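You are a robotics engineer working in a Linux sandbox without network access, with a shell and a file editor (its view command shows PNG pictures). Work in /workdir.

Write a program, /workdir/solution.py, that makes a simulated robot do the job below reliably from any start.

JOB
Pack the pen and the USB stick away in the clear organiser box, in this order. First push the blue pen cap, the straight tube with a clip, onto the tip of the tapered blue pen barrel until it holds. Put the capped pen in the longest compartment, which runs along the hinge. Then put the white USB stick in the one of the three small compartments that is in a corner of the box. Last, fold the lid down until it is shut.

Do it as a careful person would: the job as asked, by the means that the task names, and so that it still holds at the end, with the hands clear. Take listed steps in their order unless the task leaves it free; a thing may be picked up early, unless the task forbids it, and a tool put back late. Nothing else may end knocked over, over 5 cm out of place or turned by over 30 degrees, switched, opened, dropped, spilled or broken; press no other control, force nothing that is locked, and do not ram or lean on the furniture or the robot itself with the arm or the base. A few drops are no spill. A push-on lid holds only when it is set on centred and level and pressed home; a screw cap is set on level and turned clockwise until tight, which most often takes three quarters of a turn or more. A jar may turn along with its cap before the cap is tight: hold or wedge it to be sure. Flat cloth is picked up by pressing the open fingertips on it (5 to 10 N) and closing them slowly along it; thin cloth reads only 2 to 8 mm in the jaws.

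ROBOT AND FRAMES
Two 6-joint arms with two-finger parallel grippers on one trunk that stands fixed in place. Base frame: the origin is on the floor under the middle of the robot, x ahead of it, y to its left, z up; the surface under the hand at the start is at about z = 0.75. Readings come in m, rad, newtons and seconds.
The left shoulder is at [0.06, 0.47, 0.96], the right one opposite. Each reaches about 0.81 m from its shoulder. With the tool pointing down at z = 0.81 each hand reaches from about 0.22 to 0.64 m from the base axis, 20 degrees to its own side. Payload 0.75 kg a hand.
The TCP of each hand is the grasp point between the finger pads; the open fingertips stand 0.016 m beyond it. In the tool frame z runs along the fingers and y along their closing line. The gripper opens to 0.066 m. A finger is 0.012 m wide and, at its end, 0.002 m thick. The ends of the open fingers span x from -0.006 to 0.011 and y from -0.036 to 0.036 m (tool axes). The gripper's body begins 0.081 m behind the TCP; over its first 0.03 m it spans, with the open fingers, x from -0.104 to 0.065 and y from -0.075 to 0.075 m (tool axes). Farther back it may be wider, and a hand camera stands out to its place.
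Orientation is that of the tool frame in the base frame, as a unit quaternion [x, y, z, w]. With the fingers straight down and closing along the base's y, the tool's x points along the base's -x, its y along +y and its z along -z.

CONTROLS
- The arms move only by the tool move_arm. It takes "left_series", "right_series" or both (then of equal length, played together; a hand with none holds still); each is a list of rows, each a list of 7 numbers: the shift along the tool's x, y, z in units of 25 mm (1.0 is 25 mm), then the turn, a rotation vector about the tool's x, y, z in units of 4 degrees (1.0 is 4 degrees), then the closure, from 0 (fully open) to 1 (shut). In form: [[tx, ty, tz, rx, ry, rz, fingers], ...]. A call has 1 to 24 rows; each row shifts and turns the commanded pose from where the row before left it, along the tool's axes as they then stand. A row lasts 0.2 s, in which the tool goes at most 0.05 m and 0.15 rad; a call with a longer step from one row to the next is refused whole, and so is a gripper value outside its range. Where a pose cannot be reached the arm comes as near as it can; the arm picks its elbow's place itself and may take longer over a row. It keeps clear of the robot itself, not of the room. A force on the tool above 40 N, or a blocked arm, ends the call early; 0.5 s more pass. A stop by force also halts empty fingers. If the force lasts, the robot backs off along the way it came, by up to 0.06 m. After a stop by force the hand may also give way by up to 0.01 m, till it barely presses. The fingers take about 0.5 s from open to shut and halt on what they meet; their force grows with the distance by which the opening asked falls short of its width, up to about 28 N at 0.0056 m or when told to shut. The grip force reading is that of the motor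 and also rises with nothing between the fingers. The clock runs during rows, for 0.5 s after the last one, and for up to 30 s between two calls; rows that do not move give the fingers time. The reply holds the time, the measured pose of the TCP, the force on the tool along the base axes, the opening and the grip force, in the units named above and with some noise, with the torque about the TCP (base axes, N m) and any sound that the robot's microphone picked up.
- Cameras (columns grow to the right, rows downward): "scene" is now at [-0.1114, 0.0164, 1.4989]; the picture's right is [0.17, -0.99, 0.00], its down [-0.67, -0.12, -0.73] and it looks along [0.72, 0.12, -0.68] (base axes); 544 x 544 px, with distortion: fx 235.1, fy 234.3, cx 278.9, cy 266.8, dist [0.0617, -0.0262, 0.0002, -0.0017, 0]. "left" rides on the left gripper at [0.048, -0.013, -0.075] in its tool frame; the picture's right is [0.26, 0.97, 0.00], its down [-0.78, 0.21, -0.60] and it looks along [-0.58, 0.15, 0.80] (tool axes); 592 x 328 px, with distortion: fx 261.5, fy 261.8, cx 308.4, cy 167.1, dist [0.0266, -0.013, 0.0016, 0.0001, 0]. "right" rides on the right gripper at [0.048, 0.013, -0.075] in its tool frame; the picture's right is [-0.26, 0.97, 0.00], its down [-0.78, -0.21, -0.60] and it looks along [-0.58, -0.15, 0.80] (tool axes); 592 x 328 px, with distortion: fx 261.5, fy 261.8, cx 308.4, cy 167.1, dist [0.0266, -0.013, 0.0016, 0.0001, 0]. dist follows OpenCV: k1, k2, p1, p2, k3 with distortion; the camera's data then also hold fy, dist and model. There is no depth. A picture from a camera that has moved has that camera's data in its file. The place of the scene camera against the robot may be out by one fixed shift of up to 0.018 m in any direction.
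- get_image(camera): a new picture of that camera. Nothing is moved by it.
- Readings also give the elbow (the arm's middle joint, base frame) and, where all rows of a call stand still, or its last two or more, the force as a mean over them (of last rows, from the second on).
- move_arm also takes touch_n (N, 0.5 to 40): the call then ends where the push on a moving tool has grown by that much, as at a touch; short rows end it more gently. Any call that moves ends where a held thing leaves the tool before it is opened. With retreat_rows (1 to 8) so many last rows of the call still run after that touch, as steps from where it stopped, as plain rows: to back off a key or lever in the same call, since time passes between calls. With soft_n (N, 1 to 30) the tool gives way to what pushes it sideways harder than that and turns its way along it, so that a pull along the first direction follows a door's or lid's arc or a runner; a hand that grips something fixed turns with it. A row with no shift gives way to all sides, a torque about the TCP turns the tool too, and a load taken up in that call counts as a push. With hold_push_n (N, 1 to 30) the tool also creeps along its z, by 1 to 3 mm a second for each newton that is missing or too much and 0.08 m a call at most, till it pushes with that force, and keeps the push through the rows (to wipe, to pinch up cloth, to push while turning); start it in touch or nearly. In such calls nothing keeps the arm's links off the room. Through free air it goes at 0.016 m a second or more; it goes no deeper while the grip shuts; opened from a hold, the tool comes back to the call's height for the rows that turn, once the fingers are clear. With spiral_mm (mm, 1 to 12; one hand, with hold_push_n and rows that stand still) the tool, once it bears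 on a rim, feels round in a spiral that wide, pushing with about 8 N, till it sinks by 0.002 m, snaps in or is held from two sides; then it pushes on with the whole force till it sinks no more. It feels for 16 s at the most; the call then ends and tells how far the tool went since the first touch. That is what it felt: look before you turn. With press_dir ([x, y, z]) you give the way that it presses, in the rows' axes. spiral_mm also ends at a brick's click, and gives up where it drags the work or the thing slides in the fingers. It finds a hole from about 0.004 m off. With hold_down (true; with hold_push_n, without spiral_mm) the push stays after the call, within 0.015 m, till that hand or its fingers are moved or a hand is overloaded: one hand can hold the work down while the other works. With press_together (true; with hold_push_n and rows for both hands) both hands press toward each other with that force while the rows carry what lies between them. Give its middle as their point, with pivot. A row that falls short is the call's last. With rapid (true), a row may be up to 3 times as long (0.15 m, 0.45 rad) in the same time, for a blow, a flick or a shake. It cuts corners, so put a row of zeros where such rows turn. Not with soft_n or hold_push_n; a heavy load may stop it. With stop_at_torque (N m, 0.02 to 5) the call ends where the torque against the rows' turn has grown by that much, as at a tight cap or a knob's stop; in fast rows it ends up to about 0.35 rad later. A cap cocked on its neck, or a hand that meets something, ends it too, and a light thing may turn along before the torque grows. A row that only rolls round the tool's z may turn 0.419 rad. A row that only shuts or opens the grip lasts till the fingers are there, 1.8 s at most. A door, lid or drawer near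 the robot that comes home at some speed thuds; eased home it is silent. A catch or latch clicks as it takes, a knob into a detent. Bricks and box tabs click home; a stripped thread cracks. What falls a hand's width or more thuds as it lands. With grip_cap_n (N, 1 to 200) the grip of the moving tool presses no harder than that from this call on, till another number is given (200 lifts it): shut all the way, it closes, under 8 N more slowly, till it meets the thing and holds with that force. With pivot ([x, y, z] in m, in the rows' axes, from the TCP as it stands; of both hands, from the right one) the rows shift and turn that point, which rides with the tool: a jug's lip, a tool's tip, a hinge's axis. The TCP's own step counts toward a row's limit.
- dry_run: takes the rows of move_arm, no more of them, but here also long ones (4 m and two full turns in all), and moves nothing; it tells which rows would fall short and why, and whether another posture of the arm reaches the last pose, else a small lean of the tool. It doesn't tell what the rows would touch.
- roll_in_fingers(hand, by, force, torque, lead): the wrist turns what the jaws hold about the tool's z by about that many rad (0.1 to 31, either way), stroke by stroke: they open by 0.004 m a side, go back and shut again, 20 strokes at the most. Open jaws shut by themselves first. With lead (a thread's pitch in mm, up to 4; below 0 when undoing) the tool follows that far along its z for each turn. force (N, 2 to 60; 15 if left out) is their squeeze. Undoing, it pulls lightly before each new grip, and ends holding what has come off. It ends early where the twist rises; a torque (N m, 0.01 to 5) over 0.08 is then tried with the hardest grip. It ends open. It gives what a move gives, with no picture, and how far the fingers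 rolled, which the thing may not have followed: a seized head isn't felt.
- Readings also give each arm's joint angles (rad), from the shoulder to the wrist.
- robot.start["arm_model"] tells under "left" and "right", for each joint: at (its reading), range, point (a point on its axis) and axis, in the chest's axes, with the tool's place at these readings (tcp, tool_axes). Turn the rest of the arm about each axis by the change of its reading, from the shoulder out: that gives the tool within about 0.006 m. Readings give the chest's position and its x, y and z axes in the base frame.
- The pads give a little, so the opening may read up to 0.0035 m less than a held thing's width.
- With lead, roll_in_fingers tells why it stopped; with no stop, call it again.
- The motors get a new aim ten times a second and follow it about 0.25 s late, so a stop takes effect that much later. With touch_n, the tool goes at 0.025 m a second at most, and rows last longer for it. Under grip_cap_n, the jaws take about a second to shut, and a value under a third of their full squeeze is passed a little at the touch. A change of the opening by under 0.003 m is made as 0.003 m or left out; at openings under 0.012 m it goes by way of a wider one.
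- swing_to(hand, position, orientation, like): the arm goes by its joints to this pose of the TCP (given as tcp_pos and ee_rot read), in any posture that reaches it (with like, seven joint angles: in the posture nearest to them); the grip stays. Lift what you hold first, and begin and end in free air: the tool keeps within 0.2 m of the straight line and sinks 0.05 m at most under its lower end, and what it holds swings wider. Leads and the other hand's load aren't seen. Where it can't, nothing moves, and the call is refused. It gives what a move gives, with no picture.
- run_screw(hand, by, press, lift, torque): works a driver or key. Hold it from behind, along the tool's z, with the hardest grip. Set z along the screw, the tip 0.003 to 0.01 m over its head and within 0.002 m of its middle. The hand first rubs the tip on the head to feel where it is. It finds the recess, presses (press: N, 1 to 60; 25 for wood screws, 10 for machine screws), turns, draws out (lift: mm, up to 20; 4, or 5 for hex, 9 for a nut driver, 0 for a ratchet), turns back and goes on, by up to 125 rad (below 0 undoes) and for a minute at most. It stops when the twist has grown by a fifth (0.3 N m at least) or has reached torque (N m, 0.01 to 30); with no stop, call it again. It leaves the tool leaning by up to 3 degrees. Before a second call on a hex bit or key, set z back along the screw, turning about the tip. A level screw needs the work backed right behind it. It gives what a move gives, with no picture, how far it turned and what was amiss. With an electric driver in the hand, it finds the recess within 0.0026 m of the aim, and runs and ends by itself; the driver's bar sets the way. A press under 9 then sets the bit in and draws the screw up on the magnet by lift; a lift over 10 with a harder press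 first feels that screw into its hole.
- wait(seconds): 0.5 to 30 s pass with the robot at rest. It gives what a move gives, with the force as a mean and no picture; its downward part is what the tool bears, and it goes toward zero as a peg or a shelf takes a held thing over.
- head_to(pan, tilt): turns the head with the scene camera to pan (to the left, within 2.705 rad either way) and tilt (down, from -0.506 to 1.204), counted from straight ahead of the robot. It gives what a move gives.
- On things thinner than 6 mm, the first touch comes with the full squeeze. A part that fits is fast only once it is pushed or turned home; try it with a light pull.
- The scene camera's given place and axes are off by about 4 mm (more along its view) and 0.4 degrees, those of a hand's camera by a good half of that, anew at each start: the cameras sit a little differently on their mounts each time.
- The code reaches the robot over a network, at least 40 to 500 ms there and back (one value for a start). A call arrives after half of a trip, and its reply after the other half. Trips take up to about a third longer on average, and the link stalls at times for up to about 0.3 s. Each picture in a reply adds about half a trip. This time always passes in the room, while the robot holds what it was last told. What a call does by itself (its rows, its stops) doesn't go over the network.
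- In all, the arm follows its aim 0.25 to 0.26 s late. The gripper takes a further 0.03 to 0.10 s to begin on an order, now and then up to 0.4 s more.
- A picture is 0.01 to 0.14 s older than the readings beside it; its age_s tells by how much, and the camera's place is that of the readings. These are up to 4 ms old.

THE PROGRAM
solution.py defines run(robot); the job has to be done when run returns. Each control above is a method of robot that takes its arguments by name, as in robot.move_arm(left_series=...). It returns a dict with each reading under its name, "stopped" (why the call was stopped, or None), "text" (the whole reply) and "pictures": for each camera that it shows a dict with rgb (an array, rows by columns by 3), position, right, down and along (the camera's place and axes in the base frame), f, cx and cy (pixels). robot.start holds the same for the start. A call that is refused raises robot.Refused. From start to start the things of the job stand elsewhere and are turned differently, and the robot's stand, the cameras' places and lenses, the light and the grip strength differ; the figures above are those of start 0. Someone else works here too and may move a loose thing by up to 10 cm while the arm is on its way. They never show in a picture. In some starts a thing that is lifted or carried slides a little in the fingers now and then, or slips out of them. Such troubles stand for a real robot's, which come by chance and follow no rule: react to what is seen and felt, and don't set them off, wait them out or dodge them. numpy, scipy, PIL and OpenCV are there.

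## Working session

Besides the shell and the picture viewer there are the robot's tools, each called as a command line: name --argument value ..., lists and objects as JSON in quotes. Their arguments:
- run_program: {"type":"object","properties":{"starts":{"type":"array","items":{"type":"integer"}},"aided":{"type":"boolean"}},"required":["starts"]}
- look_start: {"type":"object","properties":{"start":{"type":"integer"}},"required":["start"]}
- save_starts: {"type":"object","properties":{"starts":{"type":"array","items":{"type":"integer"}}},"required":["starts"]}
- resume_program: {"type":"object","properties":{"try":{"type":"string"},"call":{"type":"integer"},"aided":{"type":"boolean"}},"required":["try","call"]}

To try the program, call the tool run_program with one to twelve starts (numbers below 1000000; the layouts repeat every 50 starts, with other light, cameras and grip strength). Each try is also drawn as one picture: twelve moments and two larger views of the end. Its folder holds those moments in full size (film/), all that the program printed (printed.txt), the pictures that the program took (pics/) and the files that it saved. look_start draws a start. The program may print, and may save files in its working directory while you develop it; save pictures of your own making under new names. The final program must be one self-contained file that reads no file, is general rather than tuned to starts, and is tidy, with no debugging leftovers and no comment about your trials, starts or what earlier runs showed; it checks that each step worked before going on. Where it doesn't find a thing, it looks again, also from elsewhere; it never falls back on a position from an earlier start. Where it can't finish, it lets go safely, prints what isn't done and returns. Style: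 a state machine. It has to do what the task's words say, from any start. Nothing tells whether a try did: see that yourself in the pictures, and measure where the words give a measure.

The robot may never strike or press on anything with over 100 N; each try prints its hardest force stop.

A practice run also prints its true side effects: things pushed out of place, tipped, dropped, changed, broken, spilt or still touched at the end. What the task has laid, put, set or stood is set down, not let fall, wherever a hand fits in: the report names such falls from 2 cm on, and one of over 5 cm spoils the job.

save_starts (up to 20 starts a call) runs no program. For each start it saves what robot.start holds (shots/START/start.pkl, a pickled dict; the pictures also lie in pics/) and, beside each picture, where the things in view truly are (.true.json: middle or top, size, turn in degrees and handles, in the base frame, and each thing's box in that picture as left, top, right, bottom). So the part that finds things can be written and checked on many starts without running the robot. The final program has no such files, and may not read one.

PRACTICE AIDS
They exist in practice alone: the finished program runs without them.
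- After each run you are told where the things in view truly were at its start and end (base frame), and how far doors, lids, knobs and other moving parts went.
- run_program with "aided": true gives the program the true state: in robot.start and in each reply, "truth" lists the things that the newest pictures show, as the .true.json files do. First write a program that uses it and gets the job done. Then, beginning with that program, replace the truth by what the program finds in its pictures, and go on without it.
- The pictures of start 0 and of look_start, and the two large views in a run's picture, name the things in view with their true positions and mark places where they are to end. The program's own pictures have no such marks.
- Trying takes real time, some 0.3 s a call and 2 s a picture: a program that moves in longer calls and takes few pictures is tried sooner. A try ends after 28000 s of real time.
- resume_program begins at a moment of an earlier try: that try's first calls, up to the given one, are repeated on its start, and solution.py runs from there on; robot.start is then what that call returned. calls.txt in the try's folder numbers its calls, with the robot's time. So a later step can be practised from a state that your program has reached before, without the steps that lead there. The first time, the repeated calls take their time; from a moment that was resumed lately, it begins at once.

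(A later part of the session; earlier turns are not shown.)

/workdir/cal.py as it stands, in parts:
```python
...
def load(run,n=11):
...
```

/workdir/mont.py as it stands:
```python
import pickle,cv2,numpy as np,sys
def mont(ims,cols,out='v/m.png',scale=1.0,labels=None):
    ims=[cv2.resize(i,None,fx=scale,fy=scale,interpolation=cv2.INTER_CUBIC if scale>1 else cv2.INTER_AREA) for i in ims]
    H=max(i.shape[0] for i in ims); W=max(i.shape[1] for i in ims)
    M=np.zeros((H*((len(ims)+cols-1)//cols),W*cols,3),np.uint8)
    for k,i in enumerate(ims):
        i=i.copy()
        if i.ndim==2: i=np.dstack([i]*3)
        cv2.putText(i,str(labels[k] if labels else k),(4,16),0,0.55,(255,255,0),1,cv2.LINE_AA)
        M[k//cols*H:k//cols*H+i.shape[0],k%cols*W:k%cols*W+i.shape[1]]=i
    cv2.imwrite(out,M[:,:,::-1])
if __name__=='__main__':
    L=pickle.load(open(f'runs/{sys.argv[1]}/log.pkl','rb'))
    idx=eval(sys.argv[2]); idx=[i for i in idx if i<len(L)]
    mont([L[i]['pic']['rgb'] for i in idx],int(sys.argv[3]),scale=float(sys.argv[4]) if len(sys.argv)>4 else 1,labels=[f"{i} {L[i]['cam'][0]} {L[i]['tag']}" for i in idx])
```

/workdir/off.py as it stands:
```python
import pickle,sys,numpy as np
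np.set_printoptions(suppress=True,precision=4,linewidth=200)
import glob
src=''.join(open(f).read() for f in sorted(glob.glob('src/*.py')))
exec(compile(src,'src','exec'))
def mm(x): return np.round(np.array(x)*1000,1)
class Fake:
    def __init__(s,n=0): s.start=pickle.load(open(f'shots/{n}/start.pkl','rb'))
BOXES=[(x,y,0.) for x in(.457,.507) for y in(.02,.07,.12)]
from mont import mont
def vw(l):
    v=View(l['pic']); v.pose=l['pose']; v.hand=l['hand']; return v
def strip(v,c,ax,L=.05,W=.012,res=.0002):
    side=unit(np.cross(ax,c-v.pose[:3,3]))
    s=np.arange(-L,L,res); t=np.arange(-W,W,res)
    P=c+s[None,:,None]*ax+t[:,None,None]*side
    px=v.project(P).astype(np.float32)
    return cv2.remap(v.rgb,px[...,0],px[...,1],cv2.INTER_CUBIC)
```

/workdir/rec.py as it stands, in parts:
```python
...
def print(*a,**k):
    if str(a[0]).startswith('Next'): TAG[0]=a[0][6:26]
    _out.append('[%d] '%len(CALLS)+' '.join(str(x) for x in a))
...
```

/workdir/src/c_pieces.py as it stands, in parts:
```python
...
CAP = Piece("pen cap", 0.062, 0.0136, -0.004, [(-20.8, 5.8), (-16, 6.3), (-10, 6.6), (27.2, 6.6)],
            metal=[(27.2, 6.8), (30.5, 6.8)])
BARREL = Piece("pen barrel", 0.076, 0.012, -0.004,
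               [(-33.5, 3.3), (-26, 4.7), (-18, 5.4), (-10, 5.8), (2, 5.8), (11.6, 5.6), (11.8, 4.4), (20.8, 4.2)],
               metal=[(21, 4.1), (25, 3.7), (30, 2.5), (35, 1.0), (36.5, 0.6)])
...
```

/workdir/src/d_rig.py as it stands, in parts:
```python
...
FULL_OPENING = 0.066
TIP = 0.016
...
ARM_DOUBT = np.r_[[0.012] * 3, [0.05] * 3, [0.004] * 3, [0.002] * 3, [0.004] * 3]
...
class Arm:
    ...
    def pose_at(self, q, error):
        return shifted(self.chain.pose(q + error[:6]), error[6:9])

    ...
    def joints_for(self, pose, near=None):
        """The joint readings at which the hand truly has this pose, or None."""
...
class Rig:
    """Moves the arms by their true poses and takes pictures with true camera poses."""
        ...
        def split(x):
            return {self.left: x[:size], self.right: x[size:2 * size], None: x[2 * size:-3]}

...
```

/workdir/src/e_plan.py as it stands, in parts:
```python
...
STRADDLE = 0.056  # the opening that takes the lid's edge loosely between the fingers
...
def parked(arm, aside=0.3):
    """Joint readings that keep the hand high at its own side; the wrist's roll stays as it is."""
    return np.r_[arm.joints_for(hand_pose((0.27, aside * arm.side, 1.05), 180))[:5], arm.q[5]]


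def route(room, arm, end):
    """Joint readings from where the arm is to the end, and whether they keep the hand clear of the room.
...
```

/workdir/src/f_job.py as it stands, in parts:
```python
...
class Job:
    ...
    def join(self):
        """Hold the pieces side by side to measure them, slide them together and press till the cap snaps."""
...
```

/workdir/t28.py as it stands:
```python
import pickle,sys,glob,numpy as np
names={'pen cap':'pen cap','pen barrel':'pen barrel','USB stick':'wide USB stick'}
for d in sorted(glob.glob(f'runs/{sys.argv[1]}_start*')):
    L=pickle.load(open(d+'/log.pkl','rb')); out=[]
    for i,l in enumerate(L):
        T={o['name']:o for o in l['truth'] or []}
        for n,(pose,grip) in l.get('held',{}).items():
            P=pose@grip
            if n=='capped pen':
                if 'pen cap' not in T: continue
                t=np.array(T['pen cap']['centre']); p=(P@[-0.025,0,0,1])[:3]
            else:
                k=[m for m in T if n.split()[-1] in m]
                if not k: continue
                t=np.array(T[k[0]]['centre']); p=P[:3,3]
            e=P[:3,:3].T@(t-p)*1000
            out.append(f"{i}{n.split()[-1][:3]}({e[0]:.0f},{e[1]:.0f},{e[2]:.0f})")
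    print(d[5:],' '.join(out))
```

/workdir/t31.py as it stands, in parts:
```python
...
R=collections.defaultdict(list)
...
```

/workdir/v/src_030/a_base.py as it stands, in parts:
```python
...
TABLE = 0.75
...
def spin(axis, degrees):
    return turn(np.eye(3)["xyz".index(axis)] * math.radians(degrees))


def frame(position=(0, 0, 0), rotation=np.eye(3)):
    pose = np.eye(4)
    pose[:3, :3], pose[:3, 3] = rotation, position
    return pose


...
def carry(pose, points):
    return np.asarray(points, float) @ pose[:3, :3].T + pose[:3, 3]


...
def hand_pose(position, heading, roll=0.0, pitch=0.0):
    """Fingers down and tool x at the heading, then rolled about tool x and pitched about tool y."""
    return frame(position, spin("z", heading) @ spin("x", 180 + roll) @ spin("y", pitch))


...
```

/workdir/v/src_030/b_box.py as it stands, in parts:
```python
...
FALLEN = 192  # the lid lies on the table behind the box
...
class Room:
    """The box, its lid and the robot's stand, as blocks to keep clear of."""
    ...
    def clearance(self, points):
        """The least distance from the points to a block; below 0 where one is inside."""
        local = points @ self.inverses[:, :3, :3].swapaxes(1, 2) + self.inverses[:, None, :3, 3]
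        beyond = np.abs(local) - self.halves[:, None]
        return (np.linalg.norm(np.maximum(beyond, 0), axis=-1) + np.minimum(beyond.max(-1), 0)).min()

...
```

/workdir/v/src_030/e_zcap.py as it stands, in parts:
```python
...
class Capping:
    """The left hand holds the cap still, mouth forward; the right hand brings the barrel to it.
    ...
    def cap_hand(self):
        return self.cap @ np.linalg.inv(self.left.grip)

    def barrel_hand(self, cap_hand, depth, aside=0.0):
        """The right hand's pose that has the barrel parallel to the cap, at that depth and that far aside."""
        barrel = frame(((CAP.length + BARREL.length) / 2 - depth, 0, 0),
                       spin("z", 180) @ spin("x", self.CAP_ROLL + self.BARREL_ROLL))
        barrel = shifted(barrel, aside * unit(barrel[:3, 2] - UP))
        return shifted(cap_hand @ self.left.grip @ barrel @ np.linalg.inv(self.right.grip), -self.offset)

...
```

View /workdir/v/m.png

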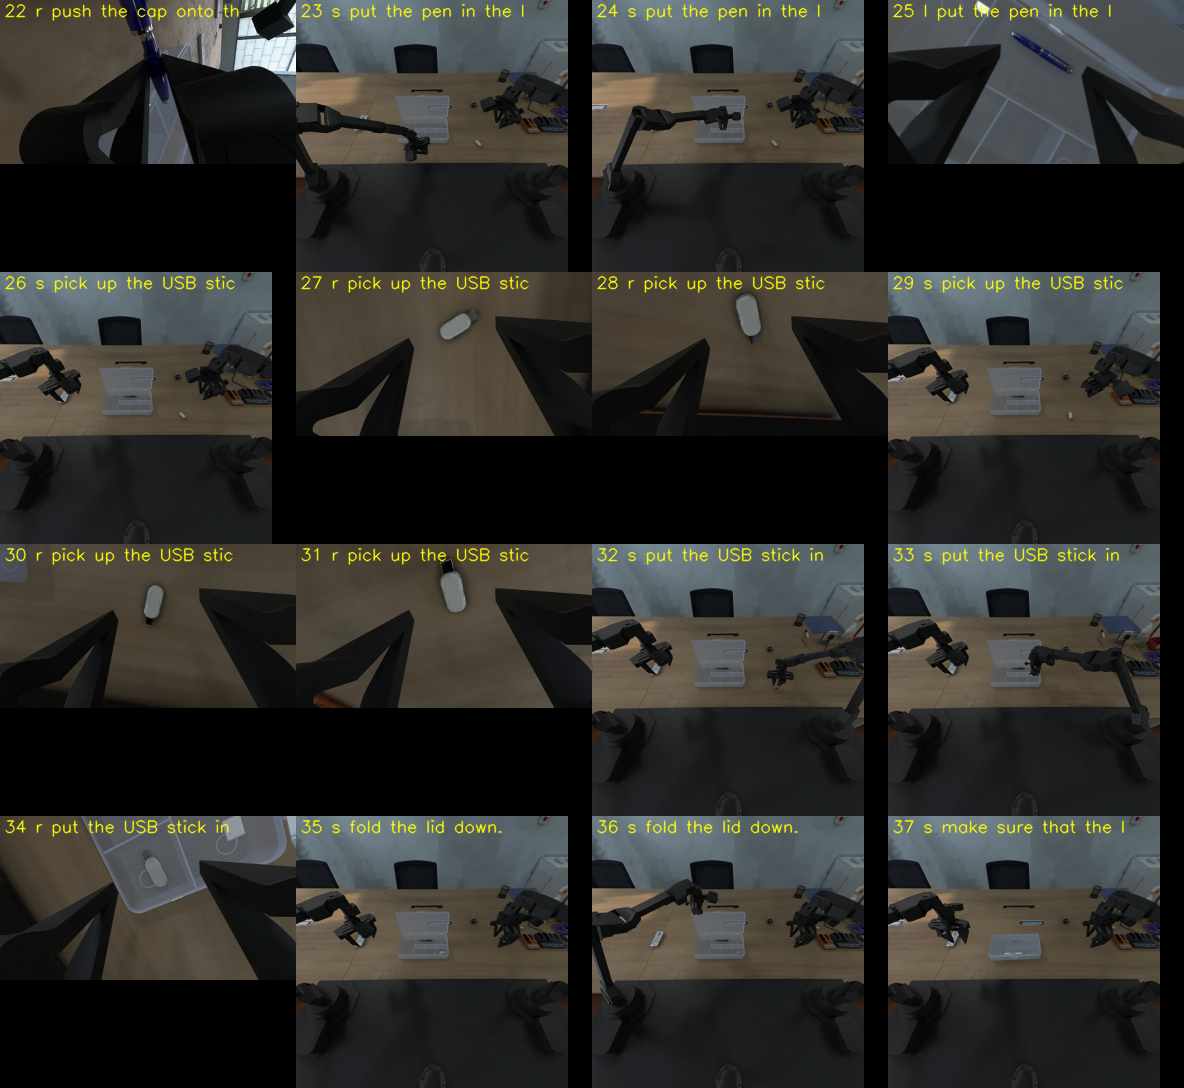

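```bash
cd /workdir && cat > t39.py <<'E'
from off import *
for d in sorted(glob.glob(f'runs/{sys.argv[1]}_start*')):
    start,C=pickle.load(open(d+'/calls.pkl','rb')); L=pickle.load(open(d+'/log.pkl','rb'))
    k=[i for i,l in enumerate(L) if l['tag'].startswith('fold')]
    if not k or k[-1]+1>=len(L): continue
    a,b=L[k[-1]],L[k[-1]+1]
    box=lambda l:[np.r_[o['centre'][:2],o['yaw']/1000] for o in l['truth'] if o['name']=='organiser box'][0]
    out=[]
    for i in range(a['call'],b['call']):
        n,kw,r=C[i]; arm=list(kw)[0].split('_')[0]
        out.append((len(list(kw.values())[0]),r[arm+'_tcp_pos'],r[arm+'_ft_force'],'thud' in r['text']))
    j=[i for i,o in enumerate(out) if o[3]]; j=j[0] if j else len(out)-3
    print(d[5:],arm,'moved',mm(box(b)-box(a)),'|',' '.join(f"{o[0]}:{mm(np.array(o[1])-[*box(a)[:2],0.75]).round()}{np.round(o[2])}" for o in out[j-1:j+1]))
E
python3 t39.py 037; python3 t39.py 029; python3 t39.py 027
```

```text
Traceback (most recent call last):
  File "/workdir/t39.py", line 11, in <module>
    out.append((len(list(kw.values())[0]),r[arm+'_tcp_pos'],r[arm+'_ft_force'],'thud' in r['text']))
                                          ~^^^^^^^^^^^^^^^^
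KeyError: 'camera_tcp_pos'
Traceback (most recent call last):
  File "/workdir/t39.py", line 11, in <module>
    out.append((len(list(kw.values())[0]),r[arm+'_tcp_pos'],r[arm+'_ft_force'],'thud' in r['text']))
                                          ~^^^^^^^^^^^^^^^^
KeyError: 'camera_tcp_pos'
Traceback (most recent call last):
  File "/workdir/t39.py", line 11, in <module>
    out.append((len(list(kw.values())[0]),r[arm+'_tcp_pos'],r[arm+'_ft_force'],'thud' in r['text']))
                                          ~^^^^^^^^^^^^^^^^
KeyError: 'camera_tcp_pos'
```

```bash
cd /workdir && sed -i "s/        n,kw,r=C\[i\]; arm=list(kw)\[0\].split('_')\[0\]/        n,kw,r=C[i]\n        if n!='move_arm': continue\n        arm=list(kw)[0].split('_')[0]/" t39.py; for r in 037 029 028 027; do python3 t39.py $r; done 2>&1 | cut -c1-200
```

```text
037_start19 left moved [0. 0. 0.] | 8:[-77.  78. 106.][ 3. -2.  5.] 14:[-117.   78.  106.][  6. -13. -10.]
037_start38 left moved [0. 0. 0.] | 1:[-68. 101.  99.][-5. 10.  6.] 14:[-107.  100.   98.][  6. -13. -10.]
037_start45 left moved [-9.  2.  2.] | 1:[-83.  94.  88.][ -1.   1. -10.] 13:[-123.   95.   87.][  6. -10. -10.]
037_start48213 left moved [0. 0. 0.] | 8:[-76.  96.  97.][ 3. -3.  5.] 14:[-115.   97.   97.][  5. -13. -10.]
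037_start7 left moved [0. 0. 0.] | 8:[-62. 111.  98.][ 2. -2.  4.] 14:[-102.  111.   98.][  6. -12.  -9.]
037_start813339 left moved [-1.  0.  0.] | 8:[-86.  76.  97.][ 4. -2.  5.] 14:[-125.   77.   98.][ 8. -9. -9.]
029_start10 left moved [ 0. -1.  0.] | 1:[-78.  96.  93.][-5. 12.  4.] 14:[-117.   96.   94.][  7. -10.  -9.]
029_start3 left moved [0. 0. 0.] | 7:[-62. 123.  95.][ 3. -3.  6.] 13:[-102.  124.   94.][  8. -11. -11.]
028_start10 left moved [0. 0. 0.] | 1:[-95.  54. 103.][-1.  8.  4.] 20:[-130.   37.  103.][ 0. 13.  3.]
028_start27 left moved [0. 0. 0.] | 8:[-68.  89. 106.][ 3. -2.  5.] 14:[-107.   90.  107.][  6. -11.  -8.]
028_start3 left moved [0. 0. 0.] | 1:[-64. 121.  95.][-1. -2. -1.] 13:[-103.  121.   95.][  7. -10.  -8.]
027_start57 left moved [0. 0. 0.] | 8:[-64. 112.  98.][ 2. -2.  5.] 14:[-104.  112.   99.][  6. -12.  -9.]
027_start66 left moved [0. 0. 0.] | 8:[-74.  99.  95.][ 3. -2.  5.] 14:[-113.  100.   96.][  8. -10.  -9.]
027_start67 left moved [0. 0. 0.] | 8:[-81. 102.  92.][ 2. -0.  5.] 14:[-121.  102.   91.][  6. -10. -11.]
027_start68 left moved [0. 0. 0.] | 8:[-81.  83.  97.][ 2. -2.  6.] 14:[-121.   84.   96.][  6.  -9. -10.]
027_start69 left moved [0. 0. 0.] | 8:[-77.  78. 106.][ 3. -2.  3.] 14:[-117.   78.  105.][  5. -12.  -9.]
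027_start70 left moved [0. 0. 0.] | 1:[-73.  78. 105.][ 3. -4.  5.] 14:[-111.   78.  105.][  5. -13.  -9.]
027_start71 left moved [0. 0. 0.] | 8:[-74.  90.  97.][ 2. -1.  5.] 14:[-114.   90.   98.][  6. -11.  -9.]
027_start72 left moved [0. 0. 0.] | 8:[-75.  99.  95.][ 3. -2.  5.] 14:[-114.   98.   96.][  7. -11. -10.]
027_start73 left moved [0. 0. 0.] | 1:[-77.  98.  97.][-4.  2.  6.] 14:[-117.   97.   95.][  6. -12. -10.]
027_start74 left moved [0. 0. 0.] | 8:[-65. 117.  95.][ 3. -2.  4.] 14:[-105.  118.   96.][  7. -10.  -9.]
027_start75 left moved [0. 0. 0.] | 8:[-69.  96. 100.][ 3. -3.  5.] 14:[-108.   96.  100.][  5. -10. -11.]
027_start76 left moved [0. 0. 0.] | 8:[-88.  89.  92.][ 2. -0.  4.] 14:[-127.   88.   92.][  5. -11.  -8.]
```

```bash
cd /workdir && python3 t28.py 037 | cut -c1-330; grep -h -A0 "organiser box" /dev/null; cat t29.py
```

```text
037_start19 14cap(-2,5,3) 15cap(-2,4,3) 16cap(-2,4,3) 17cap(-2,3,4) 17bar(-0,-3,-2) 18cap(-2,3,4) 18bar(-0,-3,-2) 19cap(-0,4,4) 19bar(-0,-1,-2) 20cap(-0,4,4) 20bar(-0,-1,-2) 21pen(0,3,-2) 22pen(-5,3,-0) 27sti(-2,1,0) 28sti(-1,1,0)
037_start38 14cap(-8,2,1) 15cap(-8,0,2) 16cap(-8,1,2) 17cap(-6,1,2) 17bar(3,-2,-2) 18cap(-6,1,2) 18bar(3,-2,-2) 19cap(-5,0,2) 19bar(3,-1,-0) 20cap(-5,0,2) 20bar(4,-1,-0) 21pen(-4,3,1) 22pen(-4,-2,3) 27sti(5,-3,1) 28sti(-1,-3,1)
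037_start45 14cap(-1,0,-0) 15cap(-0,-0,-0) 16cap(0,-0,0) 17cap(3,-0,0) 17bar(-1,-0,0) 18cap(3,-0,0) 18bar(-1,-0,0) 19cap(1,0,1) 19bar(1,1,1) 20cap(1,0,1) 20bar(1,1,1) 21cap(2,1,2) 21bar(1,0,2) 22cap(2,1,2) 22bar(1,0,2) 23pen(2,-0,2) 24pen(-1,-2,0) 32sti(2,1,-0) 33sti(2,1,-2)
037_start48213 14cap(-2,-0,2) 15cap(-1,-1,3) 16cap(-1,-1,3) 17cap(-2,-1,1) 17bar(-0,-0,2) 18cap(-2,-1,1) 18bar(-0,-1,2) 19cap(-1,-1,-0) 19bar(0,0,2) 20cap(-1,-1,-0) 20bar(0,0,2) 21pen(0,0,3) 22pen(1,-0,1) 27sti(2,-2,0) 28sti(3,-0,-0)
037_start7 14cap(-8,2,1) 15cap(-8,2,1) 16cap(-8,2,1) 17cap(-6,2,2) 17bar(5,-1,-2) 18cap(-6,2,2) 18bar(5,-1,-2) 19cap(-6,1,2) 19bar(6,0,-0) 20cap(-6,1,2) 20bar(6,-0,-1) 21pen(-6,1,-0) 22pen(-2,-2,-1) 27sti(7,-3,-0) 28sti(6,4,-8)
037_start813339 14cap(1,1,1) 15cap(1,1,2) 16cap(1,1,2) 17cap(1,1,1) 18cap(2,1,2) 18bar(-3,-1,-3) 19cap(2,1,2) 19bar(-3,-1,-3) 20cap(2,2,2) 20bar(-1,-1,2) 21cap(2,2,2) 21bar(-2,-3,3) 22cap(3,1,2) 22bar(-2,-0,0) 23cap(3,1,2) 23bar(-2,-0,0) 24pen(3,2,3) 25pen(2,-2,-0) 30sti(0,-1,-1) 31sti(1,2,-4)
import pickle,sys,glob,numpy as np
for r in sys.argv[1:]:
  for d in sorted(glob.glob(f'runs/{r}_start*')):
    L=pickle.load(open(d+'/log.pkl','rb')); T={}
    for l in L:
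        for o in l['truth'] or []: T[o['name']]=o
    c=T["organiser's long back compartment"]; k=T["organiser's right small compartment"]
    def P(o): return np.array(o.get('centre',o.get('top')))
    print(d[5:], *[ (n.split()[-1],((P(T[n])-P(g))*1000).round().astype(int).tolist()) for n,g in (('pen barrel',c),('pen cap',c),('wide USB stick',k))], round(1000*np.linalg.norm(P(T['pen barrel'])-P(T['pen cap']))))
```

```bash
cd /workdir && cat > x7.py <<'E'
from off import *
import collections
rng=np.random.default_rng(2)
rig=Rig(Fake(0)); R=collections.defaultdict(list)
def park(arm): arm.q=parked(arm); arm.q[5]=rng.uniform(-2.8,2.8)
def test(key,room,arm,pose):
    path,ok=route(room,arm,arm.joints_for(pose)); pts=arm.points
    cl=[room.clearance(carry(arm.pose_at(q,arm.error),pts)) for q in path]
    R[key].append((ok,min(cl),cl[-1])); arm.q=path[-1]
for n in range(48):
    place=np.array(BOXES[n%6])+rng.normal(0,[.004,.004,.015])
    for arm in rig.arms:
        arm.held=None; arm.error=rng.normal(0,ARM_DOUBT*0.7)
        for key,plan,lid,op in(('fold',plan_fold,rng.integers(82,92),STRADDLE),('raise',plan_raise,FALLEN,FULL_OPENING),('press',plan_press,87,0.004)):
            room=Room(place,lid); park(arm); arm.opening=op; poses=plan(room,arm)
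            if poses: test(key+arm.name,room,arm,poses[0])
    room=Room(place,88)
    for arm,piece in zip(rig.arms,(CAP,BARREL)):
        arm.held=piece; arm.opening=piece.width; arm.grip=np.linalg.inv(hand_pose((-0.004,0,TIP-0.006),0,0,rng.choice([-10,0,0,10])))
        park(arm)
        lying=frame((place[0]-0.2+0.03*(piece is BARREL)+rng.normal(0,.02),place[1]+(0.08 if piece is CAP else -0.07)+rng.normal(0,.02),TABLE+0.036),spin('z',(0 if piece is CAP else 180)+rng.normal(0,20)))
        q=arm.joints_for(lying@np.linalg.inv(arm.grip))
        if q is not None and room.clearance(carry(lying@np.linalg.inv(arm.grip),arm.points))>0.012: arm.q=q
    try:
        c=Capping(rig,room); test('joinR',room,rig.right,c.barrel_hand(c.cap_hand(),0,0.06)); test('joinL',room,rig.left,c.cap_hand())
    except Setback as s: print(s)
for k,v in R.items():
    v=np.array(v); print(k,len(v),'refused',int((v[:,0]==0).sum()),'min',mm(np.sort(v[:,1])[:3]),'end',mm(np.percentile(v[:,2],[0,50])),mm(v[v[:,0]==0][:4,1:]).tolist())
E
time python3 x7.py
```

```text
foldleft 48 refused 0 min [14.6 14.6 14.6] end [14.6 16.9] []
raiseleft 48 refused 0 min [17. 17. 17.] end [17.  24.7] []
pressleft 48 refused 0 min [12.5 12.5 13. ] end [12.5 58.1] []
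foldright 30 refused 0 min [15.4 15.4 15.4] end [15.4 25. ] []
raiseright 16 refused 0 min [15.1 17.  18.2] end [17.  24.7] []
pressright 40 refused 0 min [12.1 13.8 15.6] end [12.5 57.1] []
joinR 48 refused 0 min [12.  12.5 12.9] end [12.  20.4] []
joinL 48 refused 0 min [12.2 24.3 24.4] end [38.  40.9] []
real	0m40.479s
user	0m40.621s
sys	0m0.044s
```

```bash
cd /workdir && cat src/*.py > solution.py && python3 -m py_compile solution.py && wc -l solution.py && awk 'length>120' solution.py; (python3 -m pyflakes solution.py 2>/dev/null; true); grep -n -i -E "dbg|debug|truth|pickle|open\(" solution.py; diff v/final_030.py solution.py | grep -v '^<' | cut -c1-130 | head -130
```

```text
1649 solution.py
442c442
---
>     """A patch on the table that may be the coloured part of a piece."""
444,449c444,452
---
>     def __init__(self, centre, axis, length, girth):
>         self.centre, self.axis, self.length, self.girth = centre, axis, length, girth
> 
>     @classmethod
>     def of_cells(cls, points, cell):
>         axis = np.linalg.eigh(np.cov(points.T))[1][:, -1]
>         low, high = np.percentile((points - points.mean(0)) @ axis, [0.3, 99.7])
>         length = high - low + cell
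>         return cls(points.mean(0) + axis * (low + high) / 2, axis, length, len(points) * cell ** 2 / length)
459c462
---
>     The box is pale and bluish itself: in it, only the deep blue in a hand's picture counts.
467,470c470
---
>         mask[mask] = ~room.hides(view.pose[:3, 3], grid[mask])
478c478
---
>             patches.append(Patch.of_cells(points, cell))
481a482,515
> def find_stick(view, low, high):
>     """The patch, if any, where a hand's picture has edges all along the stick's outline and none inside it.
> 
>     This holds in the box too, whose floor can be as pale as the stick. Points and directions are complex
>     numbers here; a direction is squared, so that it doesn't matter which side of an edge is brighter.
>     """
>     cell, border, length = 0.001, 30, np.ptp(STICK.span)
>     grid = table_grid(low, high, cell)
>     plan = np.log(sample(view.rgb.mean(-1), view.project(grid), np.nan) + 10)
>     by_x, by_y = (np.nan_to_num(ndimage.gaussian_filter(plan, 0.7, order=order)) for order in ((1, 0), (0, 1)))
>     slope = by_x + 1j * by_y
>     energy = np.abs(slope) ** 2
>     edges = ndimage.gaussian_filter(slope ** 2, 0.8) / (ndimage.gaussian_filter(energy, 0.8) + 0.01 ** 2)
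>     edges, roughness = np.pad(edges, border).astype(np.complex64), np.pad(energy / (energy + 0.04 ** 2), border)
> 
>     def mean_at(image, points, weights):
>         corners = zip(*(np.round(part / cell).astype(int) + border for part in (points.real, points.imag)))
>         return sum(image[i:i + plan.shape[0], j:j + plan.shape[1]] * complex(weight)
>                    for (i, j), weight in zip(corners, weights)).real / len(points)
> 
>     line, radius = np.linspace(-0.5, 0.5, 11) * (length - STICK.width), 0.975 * STICK.width / 2
>     arc, inside = np.exp(1j * np.radians(np.linspace(-75, 75, 11))), np.r_[line + radius / 3j, line - radius / 3j]
>     end, side = (line[-1] + radius * arc, arc), (line + radius * 1j, np.full(11, 1j))
>     best = (0.57, None)
>     for axis in np.exp(1j * np.radians(np.arange(0, 180, 3))):
>         parts = [mean_at(edges, way * axis * points, np.conj(axis * normals) ** 2)
>                  for points, normals in (end, side) for way in (1, -1)]
>         score = (np.mean(parts, 0) + np.min(parts, 0) - mean_at(roughness, axis * inside, np.ones(22))) / 2
>         if score.max() > best[0]:
>             centre = grid.reshape(-1, 3)[score.argmax()]
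>             best = (score.max(), Patch(centre, np.array([axis.real, axis.imag, 0]), length, STICK.girth))
>     return best[1]
> 
> 
616c650
---
>         self.held, self.grip, self.grip_in_doubt = None, None, False
881c915
---
> def parked(arm, aside=0.3):
883c917
---
>     return np.r_[arm.joints_for(hand_pose((0.27, aside * arm.side, 1.05), 180))[:5], arm.q[5]]
887c921,924
---
>     """Joint readings from where the arm is to the end, and whether they keep the hand clear of the room.
> 
>     They are bent toward the parked pose as far as needed, or else toward one farther aside.
>     """
890c927
---
>     bulge = np.minimum(1, 1.3 * np.sin(math.pi * parts)) * [1, 1, 1, 1, 1, 0]
892,893c929,930
---
>     for aside, share in itertools.product((0.3, 0.6), (0, 0.1, 0.2, 0.35, 0.6, 1)):
>         path = straight + share * bulge * (parked(arm, aside) - straight)
898c935
---
>             best = (margin, path, margin >= 0 or rooms[:, 0].min() > 0.005)
901c938
---
>     return best[1:]
954c991,994
---
>     """The cost, and the hand's poses from above the rim down to where it lets go in the compartment.
> 
>     The pen goes in along the fingers, which lean away from the lid; the stick has little room and goes straight down.
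>     """
967c1007
---
>         swing, way = np.linalg.norm(gap(start, centred)[3:]), centred[:3, 2] if piece.is_round else UP
970c1010
---
>             above = shifted(hand, (RIM + 0.015) * way / way[2])
1216c1256,1259
---
>         path, is_clear = route(self.room, arm, end)
>         if not is_clear:
>             raise Setback(f"the {arm.name} hand has no clear way to {pose[:3, 3].round(3)}")
>         self.rig.travel({arm: path})
1228c1271
---
>             self.rig.travel({arm: route(self.room, arm, end)[0]})
1325c1368,1372
---
>         """What a hand's picture shows of the piece around the place, the likeliest patch first."""
>         low, high = place - 0.15, place + 0.15
>         stick = find_stick(view, low, high) if piece is STICK else None
>         return [stick] if stick else sorted(find_patches(view, piece, low, high, self.room),
>                                             key=lambda patch: patch.misfit(piece))
1425c1472
---
>         arm.held, arm.grip, arm.grip_in_doubt = piece, np.linalg.inv(on) @ lying, False
1449a1497
>                 arm.grip_in_doubt = True
1482c1530
---
>         if plan is None or arm.grip_in_doubt:
```

```bash
cd /workdir && cp solution.py v/final_038.py && python3 - <<'E'
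import numpy as np
r=np.random.default_rng(2712); p=r.permutation(50); n=(p+50*r.integers(20,19999,50)).tolist()
for i in range(0,50,12): print(n[i:i+12])
E
cat t32.py
```

```text
[269063, 376894, 706098, 795992, 644040, 789191, 227526, 436533, 273136, 467535, 453808, 358971]
[844007, 967779, 420082, 614317, 305680, 773159, 203443, 86861, 63631, 265397, 700820, 212937]
[952173, 266000, 710452, 272854, 406245, 810112, 469239, 928464, 746124, 977056, 13655, 359177]
[976899, 496428, 701753, 291466, 499868, 93338, 38872, 929169, 842965, 732051, 945546, 361684]
[133675, 765410]
import sys,glob,cv2,os,numpy as np
from mont import mont
ims=[];lab=[]
for d in sorted(glob.glob(f'runs/{sys.argv[1]}_start*')):
    P=sorted(glob.glob(d+'/pics/*.png')); H=[p for p in P if 'scene' not in p]; S=[p for p in P if 'scene' in p]
    k=[i for i,p in enumerate(P) if 'scene' in p]
    pen=[P[i+1] for i in k[:-1] if i-1 in k and 'scene' not in P[i+1] and i>12][0]
    a,b=(cv2.imread(p)[:,:,::-1] for p in(pen,H[-1])); s=cv2.imread(S[-1])[:,:,::-1]
    s=cv2.resize(s[190:354,160:400],None,fx=2,fy=2,interpolation=cv2.INTER_CUBIC)
    ims.append(np.hstack([a[:,100:500],b[:,100:500],s]) if len(sys.argv)>2 else a[:260,140:480]); lab.append(d.split('_')[-1])
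mont(ims,2 if len(sys.argv)>2 else 5,scale=.62 if len(sys.argv)>2 else .9,labels=lab)
```

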